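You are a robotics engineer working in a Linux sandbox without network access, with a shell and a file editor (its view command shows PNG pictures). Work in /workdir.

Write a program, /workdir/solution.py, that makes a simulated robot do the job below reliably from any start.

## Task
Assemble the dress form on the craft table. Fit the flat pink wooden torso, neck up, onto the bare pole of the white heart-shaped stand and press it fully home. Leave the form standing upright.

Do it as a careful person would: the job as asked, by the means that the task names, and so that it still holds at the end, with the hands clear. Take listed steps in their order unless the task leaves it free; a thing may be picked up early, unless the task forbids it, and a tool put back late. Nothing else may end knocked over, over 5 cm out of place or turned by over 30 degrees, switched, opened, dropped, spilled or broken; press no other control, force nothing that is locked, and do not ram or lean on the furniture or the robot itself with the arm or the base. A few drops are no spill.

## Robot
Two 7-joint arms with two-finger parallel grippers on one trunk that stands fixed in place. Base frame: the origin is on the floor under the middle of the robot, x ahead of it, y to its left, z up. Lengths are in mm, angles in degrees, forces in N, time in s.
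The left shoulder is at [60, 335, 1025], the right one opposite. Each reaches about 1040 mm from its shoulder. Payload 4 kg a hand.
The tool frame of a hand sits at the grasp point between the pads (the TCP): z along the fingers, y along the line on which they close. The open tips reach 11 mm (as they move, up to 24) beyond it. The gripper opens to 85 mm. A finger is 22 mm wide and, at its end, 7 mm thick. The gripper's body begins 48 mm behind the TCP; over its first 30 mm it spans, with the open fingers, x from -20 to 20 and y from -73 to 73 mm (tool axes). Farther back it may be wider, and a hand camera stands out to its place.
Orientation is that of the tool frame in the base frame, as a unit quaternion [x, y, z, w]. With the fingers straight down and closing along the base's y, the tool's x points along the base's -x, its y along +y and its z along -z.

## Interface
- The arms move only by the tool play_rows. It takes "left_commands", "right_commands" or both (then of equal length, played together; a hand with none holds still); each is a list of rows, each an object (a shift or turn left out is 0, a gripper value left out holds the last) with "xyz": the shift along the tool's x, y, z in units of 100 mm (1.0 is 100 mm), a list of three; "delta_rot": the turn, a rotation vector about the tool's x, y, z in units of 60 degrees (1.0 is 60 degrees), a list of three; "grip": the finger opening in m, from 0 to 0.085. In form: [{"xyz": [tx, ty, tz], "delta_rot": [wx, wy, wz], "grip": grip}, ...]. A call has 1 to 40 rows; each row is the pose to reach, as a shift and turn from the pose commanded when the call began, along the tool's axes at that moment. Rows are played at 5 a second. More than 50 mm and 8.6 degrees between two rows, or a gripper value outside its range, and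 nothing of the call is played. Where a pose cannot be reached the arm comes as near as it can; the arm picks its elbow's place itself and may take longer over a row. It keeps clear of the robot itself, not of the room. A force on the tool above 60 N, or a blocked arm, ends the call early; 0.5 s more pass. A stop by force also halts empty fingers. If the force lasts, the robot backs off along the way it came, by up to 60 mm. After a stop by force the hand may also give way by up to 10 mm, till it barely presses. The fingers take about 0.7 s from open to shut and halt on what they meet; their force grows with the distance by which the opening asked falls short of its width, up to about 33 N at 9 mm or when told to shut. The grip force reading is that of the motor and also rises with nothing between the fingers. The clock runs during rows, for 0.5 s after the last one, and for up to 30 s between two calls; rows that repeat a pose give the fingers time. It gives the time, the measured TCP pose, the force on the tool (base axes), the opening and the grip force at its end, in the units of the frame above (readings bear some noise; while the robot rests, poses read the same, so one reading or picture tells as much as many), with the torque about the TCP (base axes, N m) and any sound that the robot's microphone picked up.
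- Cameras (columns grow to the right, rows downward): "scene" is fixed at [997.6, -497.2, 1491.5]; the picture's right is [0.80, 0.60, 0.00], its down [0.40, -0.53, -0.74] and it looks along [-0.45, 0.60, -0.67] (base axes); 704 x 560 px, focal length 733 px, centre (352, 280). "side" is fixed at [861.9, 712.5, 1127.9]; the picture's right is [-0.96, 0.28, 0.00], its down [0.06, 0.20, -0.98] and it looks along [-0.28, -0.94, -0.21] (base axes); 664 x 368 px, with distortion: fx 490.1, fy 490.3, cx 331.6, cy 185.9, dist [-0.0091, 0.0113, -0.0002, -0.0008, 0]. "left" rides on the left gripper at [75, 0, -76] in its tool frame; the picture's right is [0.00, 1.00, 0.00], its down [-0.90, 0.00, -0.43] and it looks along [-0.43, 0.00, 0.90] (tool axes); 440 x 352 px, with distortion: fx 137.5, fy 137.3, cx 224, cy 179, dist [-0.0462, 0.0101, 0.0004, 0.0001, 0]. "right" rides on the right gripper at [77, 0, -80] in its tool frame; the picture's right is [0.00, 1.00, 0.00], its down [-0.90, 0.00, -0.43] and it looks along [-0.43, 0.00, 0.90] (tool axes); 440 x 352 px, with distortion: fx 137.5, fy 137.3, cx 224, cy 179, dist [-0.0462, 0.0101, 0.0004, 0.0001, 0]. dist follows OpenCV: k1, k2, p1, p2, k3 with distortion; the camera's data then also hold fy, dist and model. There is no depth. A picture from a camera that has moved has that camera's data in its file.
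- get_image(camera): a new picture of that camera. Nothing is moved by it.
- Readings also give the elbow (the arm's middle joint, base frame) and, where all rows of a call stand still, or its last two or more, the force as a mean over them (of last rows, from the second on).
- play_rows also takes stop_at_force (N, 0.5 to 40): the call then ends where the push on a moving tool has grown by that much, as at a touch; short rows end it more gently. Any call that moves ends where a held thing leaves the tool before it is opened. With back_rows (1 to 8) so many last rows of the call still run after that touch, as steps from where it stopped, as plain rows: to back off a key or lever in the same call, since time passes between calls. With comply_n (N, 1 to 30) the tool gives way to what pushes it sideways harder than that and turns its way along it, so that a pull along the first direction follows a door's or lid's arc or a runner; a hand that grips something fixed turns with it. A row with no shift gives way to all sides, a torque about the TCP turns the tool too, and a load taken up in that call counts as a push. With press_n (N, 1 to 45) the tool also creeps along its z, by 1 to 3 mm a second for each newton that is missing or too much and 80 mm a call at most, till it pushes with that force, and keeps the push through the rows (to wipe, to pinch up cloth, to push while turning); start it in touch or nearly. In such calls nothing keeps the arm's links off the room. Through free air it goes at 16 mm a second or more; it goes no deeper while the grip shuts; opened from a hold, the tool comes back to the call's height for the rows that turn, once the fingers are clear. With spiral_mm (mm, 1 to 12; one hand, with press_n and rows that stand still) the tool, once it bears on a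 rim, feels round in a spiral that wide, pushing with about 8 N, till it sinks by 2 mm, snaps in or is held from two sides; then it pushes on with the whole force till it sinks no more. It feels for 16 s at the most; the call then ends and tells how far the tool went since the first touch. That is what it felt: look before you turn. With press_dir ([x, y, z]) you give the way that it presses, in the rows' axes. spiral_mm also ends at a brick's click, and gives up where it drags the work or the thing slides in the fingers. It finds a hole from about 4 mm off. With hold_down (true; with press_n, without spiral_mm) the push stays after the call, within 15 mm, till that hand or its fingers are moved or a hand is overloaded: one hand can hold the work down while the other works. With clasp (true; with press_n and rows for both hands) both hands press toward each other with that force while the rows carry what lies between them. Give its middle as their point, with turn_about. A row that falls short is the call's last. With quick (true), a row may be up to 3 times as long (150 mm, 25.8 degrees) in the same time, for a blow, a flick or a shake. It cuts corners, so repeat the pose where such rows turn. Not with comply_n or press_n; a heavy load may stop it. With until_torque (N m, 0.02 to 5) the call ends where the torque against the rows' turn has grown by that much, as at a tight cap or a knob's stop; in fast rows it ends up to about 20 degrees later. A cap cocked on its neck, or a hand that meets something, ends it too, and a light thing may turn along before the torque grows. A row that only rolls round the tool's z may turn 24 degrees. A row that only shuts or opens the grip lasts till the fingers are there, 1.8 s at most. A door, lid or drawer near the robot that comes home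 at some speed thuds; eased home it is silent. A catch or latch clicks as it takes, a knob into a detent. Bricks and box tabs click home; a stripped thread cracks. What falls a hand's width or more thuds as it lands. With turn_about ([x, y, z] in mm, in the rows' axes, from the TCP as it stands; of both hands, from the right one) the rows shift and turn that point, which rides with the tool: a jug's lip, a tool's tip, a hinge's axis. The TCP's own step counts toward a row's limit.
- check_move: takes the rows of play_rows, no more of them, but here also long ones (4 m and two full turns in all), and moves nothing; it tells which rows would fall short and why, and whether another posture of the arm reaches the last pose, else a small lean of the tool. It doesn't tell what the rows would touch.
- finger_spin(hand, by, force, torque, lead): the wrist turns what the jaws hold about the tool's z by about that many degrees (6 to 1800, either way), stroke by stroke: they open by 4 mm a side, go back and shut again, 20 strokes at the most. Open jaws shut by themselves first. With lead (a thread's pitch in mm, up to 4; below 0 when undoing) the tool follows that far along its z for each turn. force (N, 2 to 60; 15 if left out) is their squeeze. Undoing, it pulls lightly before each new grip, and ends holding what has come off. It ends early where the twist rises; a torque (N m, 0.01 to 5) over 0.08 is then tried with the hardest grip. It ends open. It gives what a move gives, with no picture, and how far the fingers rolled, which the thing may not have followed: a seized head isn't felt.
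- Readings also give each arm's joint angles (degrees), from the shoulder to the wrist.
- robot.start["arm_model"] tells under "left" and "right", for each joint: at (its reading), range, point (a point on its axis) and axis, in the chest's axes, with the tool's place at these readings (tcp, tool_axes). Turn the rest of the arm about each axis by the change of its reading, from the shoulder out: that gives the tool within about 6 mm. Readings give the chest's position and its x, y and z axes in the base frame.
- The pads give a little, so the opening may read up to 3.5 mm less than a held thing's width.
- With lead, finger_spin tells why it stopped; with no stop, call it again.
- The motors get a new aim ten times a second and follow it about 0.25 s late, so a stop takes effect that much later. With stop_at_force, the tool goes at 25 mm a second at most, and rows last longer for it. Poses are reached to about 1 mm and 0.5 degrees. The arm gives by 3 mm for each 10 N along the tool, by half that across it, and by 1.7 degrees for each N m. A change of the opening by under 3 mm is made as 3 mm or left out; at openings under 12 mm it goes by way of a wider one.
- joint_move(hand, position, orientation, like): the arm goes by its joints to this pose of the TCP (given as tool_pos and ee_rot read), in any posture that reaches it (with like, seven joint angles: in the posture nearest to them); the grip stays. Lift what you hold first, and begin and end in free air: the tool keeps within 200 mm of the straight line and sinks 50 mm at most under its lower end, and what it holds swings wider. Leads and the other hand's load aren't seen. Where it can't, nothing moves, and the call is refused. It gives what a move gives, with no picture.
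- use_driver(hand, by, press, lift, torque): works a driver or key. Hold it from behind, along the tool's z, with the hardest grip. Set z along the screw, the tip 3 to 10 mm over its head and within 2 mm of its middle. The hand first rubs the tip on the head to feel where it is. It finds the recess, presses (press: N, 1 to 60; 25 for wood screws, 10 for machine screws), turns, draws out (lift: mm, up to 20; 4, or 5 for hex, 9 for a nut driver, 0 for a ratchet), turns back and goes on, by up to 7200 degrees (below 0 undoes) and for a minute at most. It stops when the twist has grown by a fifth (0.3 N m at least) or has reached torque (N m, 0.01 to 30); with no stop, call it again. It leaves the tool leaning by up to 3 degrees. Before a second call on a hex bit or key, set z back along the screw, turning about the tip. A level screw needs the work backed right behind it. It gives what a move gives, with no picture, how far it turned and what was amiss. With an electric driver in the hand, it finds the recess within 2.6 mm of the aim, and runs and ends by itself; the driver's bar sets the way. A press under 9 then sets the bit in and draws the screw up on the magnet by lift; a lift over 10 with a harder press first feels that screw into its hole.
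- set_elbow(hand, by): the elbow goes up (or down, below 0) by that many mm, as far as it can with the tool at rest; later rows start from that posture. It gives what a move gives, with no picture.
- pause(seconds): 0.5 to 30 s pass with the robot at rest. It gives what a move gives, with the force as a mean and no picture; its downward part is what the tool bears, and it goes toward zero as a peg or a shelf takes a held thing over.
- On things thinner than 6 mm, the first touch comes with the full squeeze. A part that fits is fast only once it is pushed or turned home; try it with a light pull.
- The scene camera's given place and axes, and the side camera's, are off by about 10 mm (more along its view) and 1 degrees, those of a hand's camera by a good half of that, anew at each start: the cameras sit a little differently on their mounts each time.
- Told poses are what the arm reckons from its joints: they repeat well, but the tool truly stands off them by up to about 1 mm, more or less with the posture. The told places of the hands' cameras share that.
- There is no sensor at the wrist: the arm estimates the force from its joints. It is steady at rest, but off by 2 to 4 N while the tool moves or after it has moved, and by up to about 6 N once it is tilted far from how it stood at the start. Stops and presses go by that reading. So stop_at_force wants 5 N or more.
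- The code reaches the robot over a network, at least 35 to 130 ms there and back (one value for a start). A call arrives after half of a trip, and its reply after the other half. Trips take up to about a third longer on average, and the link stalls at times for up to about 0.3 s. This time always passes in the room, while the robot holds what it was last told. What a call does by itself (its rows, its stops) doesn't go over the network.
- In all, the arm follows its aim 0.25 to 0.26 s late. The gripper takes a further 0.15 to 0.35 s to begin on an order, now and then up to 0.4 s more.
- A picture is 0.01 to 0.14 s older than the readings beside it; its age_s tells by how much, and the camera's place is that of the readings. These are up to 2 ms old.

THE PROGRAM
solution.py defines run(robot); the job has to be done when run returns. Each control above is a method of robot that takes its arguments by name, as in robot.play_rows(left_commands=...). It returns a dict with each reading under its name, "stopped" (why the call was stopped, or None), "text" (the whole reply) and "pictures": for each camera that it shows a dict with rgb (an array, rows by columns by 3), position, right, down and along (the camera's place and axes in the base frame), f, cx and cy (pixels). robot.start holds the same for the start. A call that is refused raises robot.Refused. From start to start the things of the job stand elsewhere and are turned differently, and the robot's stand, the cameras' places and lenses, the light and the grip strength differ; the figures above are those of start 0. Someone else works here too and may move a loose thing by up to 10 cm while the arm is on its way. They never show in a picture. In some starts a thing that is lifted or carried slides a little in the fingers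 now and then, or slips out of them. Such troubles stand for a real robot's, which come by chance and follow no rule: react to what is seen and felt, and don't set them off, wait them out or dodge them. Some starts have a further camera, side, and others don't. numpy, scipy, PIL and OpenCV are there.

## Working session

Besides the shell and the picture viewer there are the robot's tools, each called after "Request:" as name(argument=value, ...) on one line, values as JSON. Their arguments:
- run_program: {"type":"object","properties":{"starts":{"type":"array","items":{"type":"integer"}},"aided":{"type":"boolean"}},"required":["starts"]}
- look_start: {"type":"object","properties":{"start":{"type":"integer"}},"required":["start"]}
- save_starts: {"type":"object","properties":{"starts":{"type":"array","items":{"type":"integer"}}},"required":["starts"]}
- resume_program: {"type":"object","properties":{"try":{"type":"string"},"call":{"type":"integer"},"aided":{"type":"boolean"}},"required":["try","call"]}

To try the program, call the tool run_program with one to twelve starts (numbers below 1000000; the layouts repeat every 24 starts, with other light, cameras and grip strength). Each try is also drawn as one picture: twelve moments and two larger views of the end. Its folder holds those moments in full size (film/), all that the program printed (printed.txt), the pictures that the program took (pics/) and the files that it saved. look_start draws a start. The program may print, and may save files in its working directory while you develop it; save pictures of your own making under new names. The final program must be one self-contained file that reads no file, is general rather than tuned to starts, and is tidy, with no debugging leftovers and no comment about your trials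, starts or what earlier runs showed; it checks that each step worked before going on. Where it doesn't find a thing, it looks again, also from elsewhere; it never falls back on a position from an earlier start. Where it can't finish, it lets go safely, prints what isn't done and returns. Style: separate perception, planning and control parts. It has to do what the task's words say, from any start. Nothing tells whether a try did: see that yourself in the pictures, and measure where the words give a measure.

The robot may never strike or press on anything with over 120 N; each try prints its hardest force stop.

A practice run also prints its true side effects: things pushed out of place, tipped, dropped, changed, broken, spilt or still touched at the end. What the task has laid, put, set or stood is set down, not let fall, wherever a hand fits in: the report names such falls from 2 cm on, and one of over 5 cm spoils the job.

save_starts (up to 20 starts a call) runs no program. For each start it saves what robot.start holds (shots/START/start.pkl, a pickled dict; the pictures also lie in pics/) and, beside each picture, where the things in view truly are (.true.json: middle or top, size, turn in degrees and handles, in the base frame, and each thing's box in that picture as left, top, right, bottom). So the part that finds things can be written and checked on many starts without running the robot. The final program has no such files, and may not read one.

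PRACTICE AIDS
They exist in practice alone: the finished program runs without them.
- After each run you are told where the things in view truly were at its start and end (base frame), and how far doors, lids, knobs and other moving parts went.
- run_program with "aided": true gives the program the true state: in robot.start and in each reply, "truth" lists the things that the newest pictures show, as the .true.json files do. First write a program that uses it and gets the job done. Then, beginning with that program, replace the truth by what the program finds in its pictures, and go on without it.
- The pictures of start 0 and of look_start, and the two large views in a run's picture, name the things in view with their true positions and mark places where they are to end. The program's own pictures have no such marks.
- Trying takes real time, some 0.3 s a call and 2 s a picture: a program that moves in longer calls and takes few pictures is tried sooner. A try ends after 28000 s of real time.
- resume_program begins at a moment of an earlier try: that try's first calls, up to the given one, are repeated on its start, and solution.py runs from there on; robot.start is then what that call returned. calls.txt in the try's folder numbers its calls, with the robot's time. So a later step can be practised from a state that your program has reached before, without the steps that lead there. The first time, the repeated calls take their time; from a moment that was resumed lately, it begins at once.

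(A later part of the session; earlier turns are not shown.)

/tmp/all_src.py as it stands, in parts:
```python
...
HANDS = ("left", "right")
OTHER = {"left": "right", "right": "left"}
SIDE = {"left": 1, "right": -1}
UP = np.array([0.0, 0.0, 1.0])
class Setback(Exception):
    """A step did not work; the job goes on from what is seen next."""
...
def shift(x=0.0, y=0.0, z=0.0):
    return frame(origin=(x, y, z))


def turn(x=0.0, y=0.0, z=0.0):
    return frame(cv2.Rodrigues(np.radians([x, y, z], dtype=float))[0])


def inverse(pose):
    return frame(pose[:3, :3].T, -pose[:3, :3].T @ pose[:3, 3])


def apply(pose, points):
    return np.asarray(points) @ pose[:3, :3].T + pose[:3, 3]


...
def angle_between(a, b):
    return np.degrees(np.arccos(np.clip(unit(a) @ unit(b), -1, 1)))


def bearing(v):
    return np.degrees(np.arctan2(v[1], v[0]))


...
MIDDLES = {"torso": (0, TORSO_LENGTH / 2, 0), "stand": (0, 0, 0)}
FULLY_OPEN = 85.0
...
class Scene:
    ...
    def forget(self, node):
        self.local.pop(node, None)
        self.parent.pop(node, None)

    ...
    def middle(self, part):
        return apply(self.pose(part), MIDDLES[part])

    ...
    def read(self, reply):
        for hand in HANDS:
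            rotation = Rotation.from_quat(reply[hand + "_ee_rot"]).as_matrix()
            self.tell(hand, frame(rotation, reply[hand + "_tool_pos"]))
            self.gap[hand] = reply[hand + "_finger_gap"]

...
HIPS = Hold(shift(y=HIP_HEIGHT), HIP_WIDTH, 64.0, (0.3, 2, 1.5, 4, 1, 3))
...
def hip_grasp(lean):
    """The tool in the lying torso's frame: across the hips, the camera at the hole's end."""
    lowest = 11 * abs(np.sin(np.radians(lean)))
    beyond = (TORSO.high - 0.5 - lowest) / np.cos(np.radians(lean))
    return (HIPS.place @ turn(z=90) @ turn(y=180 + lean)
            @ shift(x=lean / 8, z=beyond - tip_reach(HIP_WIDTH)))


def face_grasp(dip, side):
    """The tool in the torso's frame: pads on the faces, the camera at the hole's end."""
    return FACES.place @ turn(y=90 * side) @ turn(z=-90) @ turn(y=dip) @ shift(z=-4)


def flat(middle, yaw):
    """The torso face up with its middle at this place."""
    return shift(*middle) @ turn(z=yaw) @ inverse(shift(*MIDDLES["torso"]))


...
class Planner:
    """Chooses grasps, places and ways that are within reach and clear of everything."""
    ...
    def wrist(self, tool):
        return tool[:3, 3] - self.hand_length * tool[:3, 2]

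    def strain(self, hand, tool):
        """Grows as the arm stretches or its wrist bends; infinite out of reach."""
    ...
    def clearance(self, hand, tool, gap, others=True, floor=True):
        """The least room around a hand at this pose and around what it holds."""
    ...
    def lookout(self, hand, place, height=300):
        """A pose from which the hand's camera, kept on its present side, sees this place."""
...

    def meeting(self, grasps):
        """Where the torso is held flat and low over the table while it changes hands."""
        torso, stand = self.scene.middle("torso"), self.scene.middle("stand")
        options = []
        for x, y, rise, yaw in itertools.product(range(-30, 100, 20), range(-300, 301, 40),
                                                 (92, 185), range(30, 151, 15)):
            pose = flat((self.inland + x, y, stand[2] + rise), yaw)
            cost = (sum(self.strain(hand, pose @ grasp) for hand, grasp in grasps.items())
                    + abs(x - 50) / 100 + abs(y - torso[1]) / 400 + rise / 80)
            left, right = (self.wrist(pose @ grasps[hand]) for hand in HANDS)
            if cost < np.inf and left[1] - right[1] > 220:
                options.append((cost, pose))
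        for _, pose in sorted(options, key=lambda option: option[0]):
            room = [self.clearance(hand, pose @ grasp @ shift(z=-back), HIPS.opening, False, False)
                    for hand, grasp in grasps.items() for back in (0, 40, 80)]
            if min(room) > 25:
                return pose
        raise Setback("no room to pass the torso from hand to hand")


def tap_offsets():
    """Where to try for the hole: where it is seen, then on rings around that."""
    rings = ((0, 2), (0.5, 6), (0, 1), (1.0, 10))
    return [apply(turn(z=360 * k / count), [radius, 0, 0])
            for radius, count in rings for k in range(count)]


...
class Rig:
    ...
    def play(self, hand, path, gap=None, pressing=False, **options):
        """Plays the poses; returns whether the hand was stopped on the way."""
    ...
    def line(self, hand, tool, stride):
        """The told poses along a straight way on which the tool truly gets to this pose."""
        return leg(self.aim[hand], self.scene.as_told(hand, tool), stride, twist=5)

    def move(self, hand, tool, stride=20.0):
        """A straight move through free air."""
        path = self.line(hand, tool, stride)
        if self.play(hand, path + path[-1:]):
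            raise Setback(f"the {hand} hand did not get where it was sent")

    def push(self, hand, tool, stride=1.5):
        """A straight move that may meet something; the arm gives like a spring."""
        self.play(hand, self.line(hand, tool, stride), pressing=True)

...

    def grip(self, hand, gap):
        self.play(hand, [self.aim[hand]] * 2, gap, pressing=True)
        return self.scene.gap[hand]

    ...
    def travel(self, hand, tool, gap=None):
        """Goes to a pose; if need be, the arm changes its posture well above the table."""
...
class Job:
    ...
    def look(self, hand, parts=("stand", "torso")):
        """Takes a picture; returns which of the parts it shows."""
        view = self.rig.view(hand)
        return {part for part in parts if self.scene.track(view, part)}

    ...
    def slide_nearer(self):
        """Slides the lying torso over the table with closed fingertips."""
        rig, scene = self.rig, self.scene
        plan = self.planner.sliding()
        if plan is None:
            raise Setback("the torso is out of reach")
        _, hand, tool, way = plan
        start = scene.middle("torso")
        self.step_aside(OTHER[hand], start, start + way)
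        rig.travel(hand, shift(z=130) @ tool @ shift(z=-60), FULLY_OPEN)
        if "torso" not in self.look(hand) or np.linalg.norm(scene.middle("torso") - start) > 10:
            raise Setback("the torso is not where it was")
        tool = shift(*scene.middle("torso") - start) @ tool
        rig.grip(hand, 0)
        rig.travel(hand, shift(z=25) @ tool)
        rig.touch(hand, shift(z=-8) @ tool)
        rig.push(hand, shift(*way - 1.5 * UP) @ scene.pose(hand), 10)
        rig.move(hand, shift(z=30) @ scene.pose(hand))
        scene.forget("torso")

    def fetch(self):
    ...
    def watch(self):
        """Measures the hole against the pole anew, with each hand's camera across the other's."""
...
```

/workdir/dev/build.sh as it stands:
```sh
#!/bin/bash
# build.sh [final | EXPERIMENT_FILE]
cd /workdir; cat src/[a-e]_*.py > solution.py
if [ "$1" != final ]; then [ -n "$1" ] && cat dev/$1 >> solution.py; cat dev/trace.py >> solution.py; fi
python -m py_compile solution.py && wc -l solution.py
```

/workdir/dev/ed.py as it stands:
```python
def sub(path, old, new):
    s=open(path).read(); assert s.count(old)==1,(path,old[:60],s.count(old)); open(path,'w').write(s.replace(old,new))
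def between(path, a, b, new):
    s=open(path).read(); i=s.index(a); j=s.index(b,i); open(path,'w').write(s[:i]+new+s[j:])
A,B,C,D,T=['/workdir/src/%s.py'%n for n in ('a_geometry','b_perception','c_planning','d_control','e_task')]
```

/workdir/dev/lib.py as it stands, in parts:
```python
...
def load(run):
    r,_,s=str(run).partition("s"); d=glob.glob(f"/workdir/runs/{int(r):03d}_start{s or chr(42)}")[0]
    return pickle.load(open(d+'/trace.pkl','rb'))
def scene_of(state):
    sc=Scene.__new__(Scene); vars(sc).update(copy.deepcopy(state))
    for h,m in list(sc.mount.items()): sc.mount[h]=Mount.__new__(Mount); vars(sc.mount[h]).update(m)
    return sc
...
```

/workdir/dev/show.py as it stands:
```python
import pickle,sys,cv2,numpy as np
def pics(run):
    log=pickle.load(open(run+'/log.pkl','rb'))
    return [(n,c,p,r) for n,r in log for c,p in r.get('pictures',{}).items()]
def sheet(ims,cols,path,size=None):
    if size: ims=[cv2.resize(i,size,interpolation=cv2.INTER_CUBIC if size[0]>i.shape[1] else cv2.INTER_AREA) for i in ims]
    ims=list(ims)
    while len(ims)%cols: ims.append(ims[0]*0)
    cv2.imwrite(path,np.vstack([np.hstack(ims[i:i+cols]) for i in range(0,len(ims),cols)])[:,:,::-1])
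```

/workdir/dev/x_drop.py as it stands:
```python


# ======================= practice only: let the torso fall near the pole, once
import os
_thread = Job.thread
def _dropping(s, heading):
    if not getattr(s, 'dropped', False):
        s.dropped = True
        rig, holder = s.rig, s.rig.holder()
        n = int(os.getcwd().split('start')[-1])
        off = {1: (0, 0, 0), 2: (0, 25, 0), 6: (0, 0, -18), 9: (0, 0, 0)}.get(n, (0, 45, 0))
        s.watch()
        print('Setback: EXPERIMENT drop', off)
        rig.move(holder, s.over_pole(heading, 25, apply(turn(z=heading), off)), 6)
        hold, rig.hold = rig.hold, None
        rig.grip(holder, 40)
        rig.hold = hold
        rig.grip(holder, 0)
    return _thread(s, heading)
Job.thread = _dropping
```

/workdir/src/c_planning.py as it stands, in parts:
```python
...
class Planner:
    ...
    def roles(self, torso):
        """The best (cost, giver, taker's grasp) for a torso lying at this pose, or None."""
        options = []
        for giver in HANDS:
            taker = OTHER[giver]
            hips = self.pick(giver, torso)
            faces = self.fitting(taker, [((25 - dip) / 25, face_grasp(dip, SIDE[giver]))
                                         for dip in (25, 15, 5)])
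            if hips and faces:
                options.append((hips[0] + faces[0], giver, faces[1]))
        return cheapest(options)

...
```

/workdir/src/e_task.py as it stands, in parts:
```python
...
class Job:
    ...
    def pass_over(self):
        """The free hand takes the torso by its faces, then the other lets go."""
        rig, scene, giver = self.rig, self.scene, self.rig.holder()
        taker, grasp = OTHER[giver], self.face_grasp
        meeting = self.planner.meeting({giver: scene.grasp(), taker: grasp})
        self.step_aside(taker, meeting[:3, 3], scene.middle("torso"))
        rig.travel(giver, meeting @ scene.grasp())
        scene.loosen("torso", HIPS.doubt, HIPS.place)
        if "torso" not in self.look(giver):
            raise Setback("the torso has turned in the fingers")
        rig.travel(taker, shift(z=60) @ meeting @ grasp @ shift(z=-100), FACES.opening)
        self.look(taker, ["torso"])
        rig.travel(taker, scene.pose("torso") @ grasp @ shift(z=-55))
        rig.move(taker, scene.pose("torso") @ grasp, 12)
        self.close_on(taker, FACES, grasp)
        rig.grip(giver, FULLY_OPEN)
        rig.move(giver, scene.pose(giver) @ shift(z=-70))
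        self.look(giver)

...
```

```bash
cd /workdir/dev; python - <<'E'
from ed import *
between(C,'    def meeting(self','def tap_offsets','''    def meeting(self, grasps):
        """Where the torso is held low over the table, best flat, while it changes hands."""
        torso, stand = self.scene.middle("torso"), self.scene.middle("stand")
        options = []
        for x, y, (rise, pitch), yaw in itertools.product(
                range(-30, 100, 20), range(-300, 301, 40),
                ((92, 0), (185, 0), (140, 20), (185, 40)), range(30, 151, 15)):
            pose = flat((self.inland + x, y, stand[2] + rise), yaw) @ turn(x=-pitch)
            cost = (sum(self.strain(hand, pose @ grasp) for hand, grasp in grasps.items())
                    + abs(x - 50) / 100 + abs(y - torso[1]) / 400 + rise / 80 + pitch / 20)
            left, right = (self.wrist(pose @ grasps[hand]) for hand in HANDS)
            if cost < np.inf and left[1] - right[1] > 220:
                options.append((cost, pose))
        for _, pose in sorted(options, key=lambda option: option[0]):
            room = [self.clearance(hand, pose @ grasp @ shift(z=-back), HIPS.opening, False)
                    for hand, grasp in grasps.items() for back in (0, 40, 80)]
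            if min(room) > 25:
                return pose
        raise Setback("no room to pass the torso from hand to hand")


''')
sub(D,'''    def grip(self, hand, gap):''','''    def wipe(self, hand, tool):
        """A straight move during which the hand bears down steadily."""
        self.play(hand, self.line(hand, tool, 8), pressing=True,
                  press_n=10, press_dir=list(-UP @ self.aim[hand][:3, :3]))
        self.aim[hand] = self.scene.told[hand]

    def grip(self, hand, gap):''')
sub(T,'''        rig.push(hand, shift(*way - 1.5 * UP) @ scene.pose(hand), 10)
        rig.move(hand, shift(z=30) @ scene.pose(hand))
        scene.forget("torso")
''','''        rig.wipe(hand, shift(*way) @ scene.pose(hand))
        scene.forget("torso")
        rig.move(hand, shift(z=30) @ scene.pose(hand))
        rig.travel(hand, self.planner.lookout(hand, (start + way)[:2]), FULLY_OPEN)
        if "torso" in self.look(hand) and np.linalg.norm(scene.middle("torso") - start) < 20:
            raise Setback("the torso does not slide")
''')
E
cat > t7.py <<'E'
from lib import *
log,fits=load('22s15')
sc=scene_of(fits[3][5]); pl=Planner(log[0][2],sc)
for inland in (723,773,823):
  pl.inland=inland
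  for stand in ((inland+130,-200),(inland+50,0)):
    sc.local['stand']=shift(*stand,0)
    for giver in HANDS:
        row=[]
        for lean in (-25,-10,0,10,25,35):
            sc.parent['torso']=giver; sc.local['torso']=inverse(hip_grasp(lean)); sc.told[giver]=flat((inland,130*SIDE[giver],800),90)@hip_grasp(lean)
            t=time.time()
            try:
                p=pl.meeting({giver:hip_grasp(lean),OTHER[giver]:face_grasp(25,SIDE[giver])})
                row.append('%s y%d p%d'%(np.round(apply(p,MIDDLES['torso'])).astype(int),bearing(p[:,0]),round(angle_between(p[:3,2],UP))))
            except Setback: row.append('NONE')
        print(inland,stand,giver,*row,sep=' | ')
print(time.time()-t)
E
python t7.py
```

```text
723 | (853, -200) | left | NONE | NONE | [693 220 851] y75 p0 | [733 140 851] y75 p0 | [773 140 851] y75 p0 | [773 140 851] y75 p0
723 | (853, -200) | right | NONE | NONE | [ 693 -220  851] y105 p0 | [ 733 -180  851] y105 p0 | [ 773 -140  851] y105 p0 | [ 773 -140  851] y105 p0
723 | (773, 0) | left | NONE | NONE | [693 220 851] y75 p0 | [733 140 851] y75 p0 | [773 180 851] y59 p0 | [773 180 851] y59 p0
723 | (773, 0) | right | NONE | NONE | [ 693 -220  851] y105 p0 | [ 733 -180  851] y105 p0 | [ 773 -180  851] y119 p0 | [ 773 -180  851] y119 p0
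773 | (903, -200) | left | NONE | NONE | NONE | [743 180 851] y75 p0 | [803 140 851] y75 p0 | [823 140 851] y75 p0
773 | (903, -200) | right | NONE | NONE | NONE | [ 743 -180  851] y105 p0 | [ 803 -140  851] y105 p0 | [ 823 -140  851] y105 p0
773 | (823, 0) | left | NONE | NONE | NONE | [743 180 851] y75 p0 | [803 140 851] y59 p0 | [823 180 851] y59 p0
773 | (823, 0) | right | NONE | NONE | NONE | [ 743 -180  851] y105 p0 | [ 803 -140  851] y119 p0 | [ 823 -180  851] y119 p0
823 | (953, -200) | left | NONE | NONE | NONE | NONE | [813 140 851] y75 p0 | [853 140 851] y75 p0
823 | (953, -200) | right | NONE | NONE | NONE | NONE | [ 813 -140  851] y105 p0 | [ 853 -140  851] y105 p0
823 | (873, 0) | left | NONE | NONE | NONE | NONE | [813 140 851] y75 p0 | [853 140 851] y59 p0
823 | (873, 0) | right | NONE | NONE | NONE | NONE | [ 813 -140  851] y105 p0 | [ 853 -140  851] y119 p0
0.3011939525604248
```

```bash
cd /workdir/dev; python - <<'E'
from ed import *
between(C,'    def meeting(self','def tap_offsets','''    def meeting(self, giver, grasp):
        """Where the torso changes hands, flat and low, and the grasp from the taker's side."""
        torso, stand = self.scene.middle("torso"), self.scene.middle("stand")
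        options = []
        for flip in (0, 180):
            grasps = {giver: self.scene.grasp(), OTHER[giver]: turn(y=flip) @ grasp}
            for x, y, rise, yaw in itertools.product(range(-50, 100, 20), range(-300, 301, 40),
                                                     (92, 185), range(30, 151, 15)):
                pose = flat((self.inland + x, y, stand[2] + rise), yaw + flip)
                cost = (sum(self.strain(hand, pose @ grasps[hand]) for hand in HANDS)
                        + abs(x - 50) / 100 + abs(y - torso[1]) / 400 + rise / 80 + flip / 180)
                left, right = (self.wrist(pose @ grasps[hand]) for hand in HANDS)
                if cost < np.inf and left[1] - right[1] > 220:
                    options.append((cost, pose, grasps))
        for _, pose, grasps in sorted(options, key=lambda option: option[0]):
            tools = [(hand, pose @ grasps[hand] @ shift(z=-back))
                     for hand in HANDS for back in (0, 40, 80)]
            if min(self.clearance(*tool, HIPS.opening, False) for tool in tools) > 25:
                return pose, grasps[OTHER[giver]]
        raise Setback("no room to pass the torso from hand to hand")


''')
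sub(T,'''        taker, grasp = OTHER[giver], self.face_grasp
        meeting = self.planner.meeting({giver: scene.grasp(), taker: grasp})
''','''        taker = OTHER[giver]
        meeting, grasp = self.planner.meeting(giver, self.face_grasp)
''')
s=open('t7.py').read()
s=s.replace("p=pl.meeting({giver:hip_grasp(lean),OTHER[giver]:face_grasp(25,SIDE[giver])})","p,_=pl.meeting(giver,face_grasp(25,SIDE[giver]))").replace("(-25,-10,0,10,25,35)","(-25,-10,0,5,10,25,35)").replace("for giver in HANDS","for giver in HANDS[:1]")
open('t7.py','w').write(s)
E
python t7.py
```

```text
723 | (853, -200) | left | [773 140 851] y-149 p0 | [773 140 851] y-149 p0 | [673 180 851] y75 p0 | [693 140 851] y75 p0 | [733 140 851] y75 p0 | [773 140 851] y75 p0 | [773 140 851] y75 p0
723 | (773, 0) | left | [773 180 851] y-149 p0 | [753 140 851] y-149 p0 | [673 180 851] y75 p0 | [693 140 851] y75 p0 | [733 140 851] y75 p0 | [773 180 851] y59 p0 | [773 180 851] y59 p0
773 | (903, -200) | left | [823 140 851] y-149 p0 | [763 140 851] y-149 p0 | [723 140 851] y-149 p0 | [723 220 851] y75 p0 | [723 140 851] y75 p0 | [803 140 851] y75 p0 | [823 140 851] y75 p0
773 | (823, 0) | left | [803 140 851] y-149 p0 | [763 140 851] y-149 p0 | [723 140 851] y-149 p0 | [723 220 851] y75 p0 | [723 140 851] y75 p0 | [803 140 851] y59 p0 | [823 180 851] y59 p0
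823 | (953, -200) | left | [813 140 851] y-149 p0 | [773 140 851] y-149 p0 | [773 260 851] y-149 p0 | [773 300 851] y-149 p0 | [773 260 851] y75 p0 | [813 140 851] y75 p0 | [853 140 851] y75 p0
823 | (873, 0) | left | [813 140 851] y-149 p0 | [773 140 851] y-149 p0 | [773 260 851] y-149 p0 | [773 300 851] y-149 p0 | [773 260 851] y75 p0 | [813 140 851] y75 p0 | [853 140 851] y59 p0
0.27895283699035645
```

```bash
cd /workdir/dev; sed -i 's|flip / 180)|flip / 400)|' ../src/c_planning.py; python - <<'E'
s=open('x_drop.py').read()
s=s.replace("{1: (0, 0, 0), 2: (0, 25, 0), 6: (0, 0, -18), 9: (0, 0, 0)}.get(n, (0, 45, 0))","{2: (0, 25, 0), 6: (0, 0, -18), 20: (0, 45, 0)}.get(n, (10, 60, 0))")
s=s.replace("        s.dropped = True\n","").replace("        s.watch()\n","        s.watch(); s.dropped = True\n")
open('x_drop.py','w').write(s)
E
./build.sh x_drop.py
```

```text
1502 solution.py
```

Request:
run_program(starts=[2,6,20,11,12,17], aided=true)

```text
start 2: the program ran to its end; ended at 227 s after 166 calls; force stops 0; side effects: none; picture: runs/025_start2/film.png
truly, at the start (base frame, mm): heart-shaped stand middle [822.0, -244.0, 812.0], turned -95.0 degrees
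truly, at the end (base frame, mm): heart-shaped stand middle [821.0, -242.0, 812.0], turned -96.0 degrees; pink torso middle [823.0, -242.0, 909.0], turned -47.0 degrees; white paper rose middle [1005.0, -128.0, 772.0], turned -127.0 degrees; white paper rose middle [1006.0, -81.0, 772.0], turned 135.0 degrees; silicone mat middle [1095.0, -280.0, 761.0], turned -90.0 degrees; small craft tongs middle [1082.0, -180.0, 766.0], turned 0.0 degrees; green rose tray middle [1030.0, -105.0, 767.0], turned -90.0 degrees; white paper rose middle [1054.0, -129.0, 772.0], turned -9.0 degrees; glue gun middle [1102.0, -280.0, 809.0], turned -180.0 degrees; glue gun trigger middle [1123.0, -280.0, 795.0], turned to -0.0 degrees (shut 0.0, open 20.0); glue gun switch middle [1144.0, -280.0, 859.0], slid to -0.0 (shut 0.0, open 7.0); white paper rose middle [1055.0, -80.0, 772.0], turned -171.0 degrees; heat tool middle [1132.0, -415.0, 785.0], turned 180.0 degrees; glue stick in the gun middle [1180.0, -280.0, 851.0], slid to 0.0 (shut 0.0, open 52.0); spray box middle [1060.0, -600.0, 782.0], turned -90.0 degrees
truly, parts that move: glue gun switch slides from 0 (shut) to 7 (open) mm: -0 at the start, -0 to -0 on the way, -0 at the end; glue gun trigger turns from 0 (shut) to 20 (open) degrees: -0 at the start, -0 to -0 on the way, -0 at the end; glue stick in the gun slides from 0 (shut) to 52 (open) mm: 0 at the start, 0 to 0 on the way, 0 at the end; heat tool switch slides from 0 (shut) to 7 (open) mm: 0 at the start, 0 to 0 on the way, 0 at the end
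Setback: the torso slipped out of the fingers
Setback: EXPERIMENT drop (0, 25, 0)
Setback: the torso slipped out of the fingers
Setback: the left hand did not get where it was sent
The dress form is assembled. misses 1

start 6: the program ran to its end; ended at 153 s after 119 calls; force stops 0; side effects: none; picture: runs/025_start6/film.png
truly, at the start (base frame, mm): heart-shaped stand middle [814.0, -28.0, 812.0], turned 94.0 degrees
truly, at the end (base frame, mm): heart-shaped stand middle [862.0, -106.0, 812.0], turned 93.0 degrees; pink torso middle [914.0, -86.0, 790.0], turned 36.0 degrees; white paper rose middle [1005.0, -129.0, 772.0], turned -127.0 degrees; white paper rose middle [1006.0, -81.0, 772.0], turned 135.0 degrees; green rose tray middle [1030.0, -105.0, 767.0], turned -90.0 degrees; white paper rose middle [1054.0, -129.0, 772.0], turned -9.0 degrees; white paper rose middle [1055.0, -81.0, 772.0], turned -171.0 degrees; small craft tongs middle [1082.0, -180.0, 766.0], turned 0.0 degrees
truly, parts that move: glue gun trigger turns from 0 (shut) to 20 (open) degrees: -0 at the start, -0 to -0 on the way, -0 at the end; glue stick in the gun slides from 0 (shut) to 52 (open) mm: 0 at the start, 0 to 0 on the way, 0 at the end; glue gun switch slides from 0 (shut) to 7 (open) mm: -0 at the start, -0 to -0 on the way, -0 at the end
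Setback: the stand is not where it was
Setback: EXPERIMENT drop (0, 0, -18)
Setback: the torso slipped out of the fingers
Setback: cannot find the torso
Setback: cannot find the torso
Setback: the torso is out of reach
Not done: the torso is not pressed home on the stand's pole. misses 0

start 20: the program ran to its end; ended at 168 s after 124 calls; force stops 0; side effects: none; picture: runs/025_start20/film.png
truly, at the start (base frame, mm): heart-shaped stand middle [909.0, -190.0, 812.0], turned -166.0 degrees
truly, at the end (base frame, mm): heart-shaped stand middle [908.0, -190.0, 812.0], turned -166.0 degrees; pink torso middle [909.0, -192.0, 909.0], turned -42.0 degrees; white paper rose middle [1005.0, -129.0, 772.0], turned -127.0 degrees; small craft tongs middle [1082.0, -180.0, 766.0], turned 0.0 degrees; white paper rose middle [1006.0, -81.0, 772.0], turned 135.0 degrees; green rose tray middle [1030.0, -105.0, 767.0], turned -90.0 degrees; white paper rose middle [1054.0, -129.0, 772.0], turned -9.0 degrees; silicone mat middle [1095.0, -280.0, 761.0], turned -90.0 degrees; glue gun middle [1102.0, -280.0, 809.0], turned 180.0 degrees; glue gun trigger middle [1122.0, -280.0, 795.0], turned to -0.0 degrees (shut 0.0, open 20.0); glue gun switch middle [1144.0, -280.0, 859.0], slid to -0.0 (shut 0.0, open 7.0); white paper rose middle [1055.0, -81.0, 772.0], turned -171.0 degrees; glue stick in the gun middle [1180.0, -280.0, 851.0], slid to 0.0 (shut 0.0, open 52.0); pink paper rose middle [1130.0, -130.0, 772.0], turned -136.0 degrees; heat tool middle [1132.0, -415.0, 785.0], turned 180.0 degrees; heat tool switch middle [1160.0, -415.0, 812.0], slid to 0.0 (shut 0.0, open 7.0)
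truly, parts that move: glue stick in the gun slides from 0 (shut) to 52 (open) mm: 0 at the start, 0 to 0 on the way, 0 at the end; glue gun switch slides from 0 (shut) to 7 (open) mm: -0 at the start, -0 to -0 on the way, -0 at the end; glue gun trigger turns from 0 (shut) to 20 (open) degrees: -0 at the start, -0 to -0 on the way, -0 at the end; heat tool switch slides from 0 (shut) to 7 (open) mm: 0 at the start, 0 to 0 on the way, 0 at the end
Setback: EXPERIMENT drop (0, 45, 0)
Setback: the torso slipped out of the fingers
Setback: the right hand did not get where it was sent
The dress form is assembled. misses 0

start 11: the program ran to its end; ended at 200 s after 156 calls; force stops 0; side effects: none; picture: runs/025_start11/film.png
truly, at the start (base frame, mm): heart-shaped stand middle [833.0, -75.0, 812.0], turned 27.0 degrees
truly, at the end (base frame, mm): heart-shaped stand middle [831.0, -76.0, 812.0], turned 27.0 degrees; pink torso middle [830.0, -74.0, 909.0], turned -141.0 degrees; white paper rose middle [1056.0, -81.0, 772.0], turned 135.0 degrees; white paper rose middle [1055.0, -129.0, 772.0], turned -127.0 degrees; green rose tray middle [1080.0, -105.0, 767.0], turned -90.0 degrees; white paper rose middle [1105.0, -81.0, 772.0], turned -171.0 degrees; white paper rose middle [1104.0, -129.0, 772.0], turned -9.0 degrees; small craft tongs middle [1132.0, -180.0, 766.0], turned 0.0 degrees; pink paper rose middle [1180.0, -80.0, 772.0], turned 18.0 degrees
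truly, parts that move: glue gun trigger turns from 0 (shut) to 20 (open) degrees: -0 at the start, -0 to -0 on the way, -0 at the end; glue gun switch slides from 0 (shut) to 7 (open) mm: -0 at the start, -0 to -0 on the way, -0 at the end
Setback: EXPERIMENT drop (10, 60, 0)
Setback: the torso slipped out of the fingers
Setback: the right arm finds no way
Setback: the right arm finds no way
The dress form is assembled. misses 0

start 12: the program ran to its end; ended at 331 s after 278 calls; force stops 0; side effects: none; picture: runs/025_start12/film.png
truly, at the start (base frame, mm): heart-shaped stand middle [883.0, -84.0, 812.0], turned -84.0 degrees
truly, at the end (base frame, mm): heart-shaped stand middle [882.0, -84.0, 812.0], turned -85.0 degrees; pink torso middle [884.0, -84.0, 909.0], turned 37.0 degrees; white paper rose middle [1006.0, -81.0, 772.0], turned 135.0 degrees; white paper rose middle [1005.0, -129.0, 772.0], turned -127.0 degrees; green rose tray middle [1030.0, -105.0, 767.0], turned -90.0 degrees; white paper rose middle [1055.0, -81.0, 772.0], turned -171.0 degrees; white paper rose middle [1054.0, -129.0, 772.0], turned -9.0 degrees; small craft tongs middle [1082.0, -180.0, 766.0], turned 0.0 degrees; pink paper rose middle [1130.0, -80.0, 772.0], turned 18.0 degrees; pink paper rose middle [1130.0, -130.0, 772.0], turned -136.0 degrees; pink rose tray middle [1155.0, -105.0, 767.0], turned -90.0 degrees; pink paper rose middle [1179.0, -81.0, 772.0], turned -88.0 degrees; pearl-trimmed dress form middle [1183.0, 161.0, 872.0], turned -102.0 degrees; glue gun middle [1102.0, -280.0, 809.0], turned 180.0 degrees; silicone mat middle [1095.0, -280.0, 761.0], turned -90.0 degrees; glue gun trigger middle [1122.0, -280.0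, 795.0], turned to -0.0 degrees (shut 0.0, open 20.0)
truly, parts that move: glue stick in the gun slides from 0 (shut) to 52 (open) mm: 0 at the start, 0 to 0 on the way, 0 at the end; glue gun switch slides from 0 (shut) to 7 (open) mm: -0 at the start, -0 to -0 on the way, -0 at the end; glue gun trigger turns from 0 (shut) to 20 (open) degrees: -0 at the start, -0 to -0 on the way, -0 at the end
Setback: the torso slipped out of the fingers
Setback: the torso slipped out of the fingers
Setback: the torso slipped out of the fingers
Setback: the right arm finds no way
Setback: the right arm finds no way
Setback: the torso slipped out of the fingers
Setback: the left hand did not get where it was sent
The dress form is assembled. misses 1

start 17: the program ran to its end; ended at 74 s after 48 calls; force stops 0; side effects: none; picture: runs/025_start17/film.png
truly, at the start (base frame, mm): heart-shaped stand middle [873.0, 5.0, 812.0], turned 103.0 degrees
truly, at the end (base frame, mm): heart-shaped stand middle [873.0, 5.0, 812.0], turned 103.0 degrees; pink torso middle [847.0, -30.0, 773.0], turned -139.0 degrees; white paper rose middle [956.0, -81.0, 772.0], turned 135.0 degrees; white paper rose middle [1005.0, -80.0, 772.0], turned -171.0 degrees; white paper rose middle [955.0, -129.0, 772.0], turned -127.0 degrees; green rose tray middle [980.0, -105.0, 767.0], turned -90.0 degrees; white paper rose middle [1004.0, -129.0, 772.0], turned -9.0 degrees; pearl-trimmed dress form middle [1133.0, 161.0, 872.0], turned -102.0 degrees; pink paper rose middle [1080.0, -80.0, 772.0], turned 18.0 degrees; small craft tongs middle [1032.0, -180.0, 766.0], turned 0.0 degrees; pink paper rose middle [1080.0, -130.0, 772.0], turned -136.0 degrees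; peach-rose dress form middle [1111.0, 249.0, 779.0], turned -83.0 degrees; pink rose tray middle [1105.0, -105.0, 767.0], turned -90.0 degrees; pink paper rose middle [1129.0, -81.0, 772.0], turned -88.0 degrees; kraft paper sheet middle [1146.0, 240.0, 761.0], its own corners [[936.0, 477.0, 760.0], [935.0, -12.0, 760.0], [1356.0, -12.0, 760.0], [1357.0, 476.0, 760.0]], 100% lying open
Setback: EXPERIMENT drop (10, 60, 0)
Setback: the torso slipped out of the fingers
Setback: the left arm finds no way
Setback: the left arm finds no way
Setback: the left arm finds no way
Setback: the left arm finds no way
Not done: the torso is not pressed home on the stand's pole. misses 0
```

```bash
cd /workdir; for s in 17 11; do echo == $s; sed -n '/EXPERIMENT/,$p' runs/025_start$s/trace.txt | grep -v -E "truth heart|fit .* stand|spot|SETBACK|step_aside" | cut -c1-260 | sed -n 5,50p; done
```

```text
== 17
Setback: the torso slipped out of the fingers
>> fetch [] t70.2
>> survey [] t70.2
Setback: the left arm finds no way
>> fetch [] t70.2
>> survey [] t70.2
Setback: the left arm finds no way
>> fetch [] t70.2
>> survey [] t70.2
Setback: the left arm finds no way
>> fetch [] t70.2
>> survey [] t70.2
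Setback: the left arm finds no way
>> let_go [] t70.2
>> withdraw [] t70.2
   #47 t72.4 play_ left x7 [795.5, 87.6, 898.9] F [-1.7, -1.7, -1.5] gap 85.2 0.1 q [22, 60, 33, 88, -127, 66, 131]  
   #48 t74.4 play_ right x7 [794.9, 16.7, 1023.0] F [-3.1, -0.2, -0.8] gap 0.0 20.1 q [-16, 79, -95, 79, -67, -38, -36]  
Not done: the torso is not pressed home on the stand's pole.
END t 74.4 calls 48
== 11
Setback: the torso slipped out of the fingers
>> fetch [] t65.2
>> survey [] t65.2
   #48 t67.9 play_ left x10 [623.3, 188.4, 952.2] F [0.0, 1.2, -1.2] gap 85.1 0.0 q [30, 23, 14, 118, -42, -6, 31]  
        truth pink  [773.0, 28.0, 766.0] -167.0 90
      fit 19 #49 left torso 0.98 [774.72  28.93 766.71] yaw 13.6 moved [ 2.01 -3.51  0.03  0.    0.01  1.56] table table 760.7
   #51 t71.3 play_ right x9 [726.0, -177.0, 1030.2] F [-0.6, 0.7, 1.6] gap 85.1 0.1 q [-13, 75, -116, 72, -72, -100, -48]  
        truth pink  [773.0, 28.0, 766.0] -167.0 90
      fit 21 #52 right torso 0.98 [774.9   28.12 766.62] yaw 13.5 moved [ 0.02 -0.67 -0.11  0.01  0.   -0.04] table table 760.7
>> pick ['left'] t71.3
   #54 t72.5 play_ right x2 [701.5, -208.7, 1029.8] F [0.7, -0.9, 0.8] gap 85.1 0.1 q [-19, 74, -115, 78, -76, -100, -52]  
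   #56 t75.7 play_ left x13 [768.1, 51.1, 881.5] F [-3.6, 0.2, 0.6] gap 64.4 0.0 q [9, 64, -5, 38, -25, 67, 73]  
        truth pink  [773.0, 28.0, 766.0] -167.0 90
      fit 23 #57 left torso 1.00 [774.78  28.38 766.39] yaw 13.4 moved [-0.1   0.32 -0.29 -0.01  0.   -0.07] table table 760.5
   #59 t77.0 play_ left x3 [775.7, 18.1, 821.9] F [-1.4, 0.7, -0.8] gap 64.4 0.1 q [12, 70, -5, 35, -25, 63, 73]  
        truth pink  [773.0, 28.0, 766.0] -167.0 90
      fit 25 #60 left torso 1.00 [774.72  28.06 766.18] yaw 13.4 moved [-0.09 -0.18 -0.24 -0.04 -0.01 -0.07] table table 760.3
   #61 t78.2 play_ left x3 [779.1, 4.2, 797.1] F [-2.7, 0.8, 0.7] gap 64.4 0.0 q [13, 73, -5, 32, -25, 62, 72]  
   #62 t80.8 play_ left x10 [780.7, 0.5, 781.9] F [-4.7, 2.2, 3.6] gap 64.9 1.6 q [13, 75, -5, 32, -25, 61, 72]  
   #63 t81.8 play_ left x2 [780.1, -1.8, 785.6] F [-1.2, 0.8, -1.0] gap 64.4 0.1 q [14, 74, -5, 31, -25, 62, 72]  
   #64 t83.6 play_ left x2 [780.3, -1.6, 786.5] F [-2.8, -0.3, 2.0] gap 47.6 42.4 q [14, 74, -5, 32, -25, 61, 72]  
   #65 t85.2 play_ left x5 [780.3, -1.5, 816.2] F [-1.7, 0.1, -0.7] gap 47.6 42.7 q [14, 72, -5, 31, -24, 64, 70]  
>> pass_over [] t85.2
   #67 t88.0 play_ left x10 [838.3, 43.5, 874.8] F [-0.3, 1.8, -2.8] gap 47.6 42.7 q [23, 62, 15, 42, -25, 48, 23]  
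        truth pink  [812.0, 59.0, 854.0] -121.0 90
      fit 27 #68 left torso 1.00 [813.82  59.55 855.5 ] yaw 59.1 moved [-0.39 -0.33  0.69  0.38 -0.26 -0.83] left table 760.7
   #70 t92.7 play_ right x20 [718.9, 6.6, 913.5] F [1.1, 2.1, 0.7] gap 48.3 0.0 q [-21, 105, -83, 105, 19, -50, -4]  
        truth pink  [812.0, 60.0, 854.0] -121.0 90
      fit 28 #71 right torso 0.74 [814.04  60.02 852.93] yaw 59.1 moved [-0.04  0.17 -1.18 -0.57  0.68  0.08] left table 760.5
   #73 t94.7 play_ right x6 [718.8, 6.8, 1050.1] F [0.8, 0.9, 2.2] gap 48.3 0.0 q [-20, 87, -89, 107, -1, -52, -2]  
      REFUSED joint_move it found no way there; nothing moved
Setback: the right arm finds no way
>> pass_over [] t94.7
   #75 t99.7 play_ right x20 [740.4, -203.6, 1031.2] F [0.5, -0.1, 1.5] gap 85.1 0.1 q [-17, 70, -106, 69, -81, -92, -47]  
   #77 t100.7 play_ left x2 [838.6, 44.0, 872.0] F [-0.5, 0.5, -0.2] gap 47.6 42.3 q [23, 62, 15, 43, -25, 48, 22]  
        truth pink  [812.0, 59.0, 852.0] -120.0 90
      fit 30 #79 left torso 1.00 [813.81  59.26 852.96] yaw 60.2 moved [-0.02 -0.27  0.47  1.37  0.07  0.14] left table 760.5
   #80 t105.3 play_ right x20 [719.9, 6.4, 913.3] F [0.4, 1.9, 1.0] gap 48.3 0.1 q [-20, 101, -79, 104, 20, -52, -10]  
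        truth pink  [812.0, 59.0, 852.0] -120.0 90
      fit 31 #82 right torso 0.77 [813.97  59.66 851.31] yaw 60.1 moved [-0.05  0.15 -0.58 -1.29  0.11 -0.01] left table 760.4
   #83 t107.3 play_ right x6 [719.4, 6.1, 1050.7] F [0.9, 3.0, 0.7] gap 48.3 0.1 q [-20, 84, -86, 107, 0, -52, -8]  
      REFUSED joint_move it found no way there; nothing moved
Setback: the right arm finds no way
>> put_back [] t107.3
   #84 t109.1 play_ left x6 [838.8, 44.7, 896.0] F [-2.4, 0.7, 0.1] gap 47.6 42.0 q [23, 61, 16, 41, -24, 50, 21]  
   #86 t113.7 play_ right x20 [740.4, -175.8, 1030.4] F [0.2, 0.9, 1.0] gap 85.1 0.1 q [-16, 66, -100, 68, -86, -87, -48]  
```

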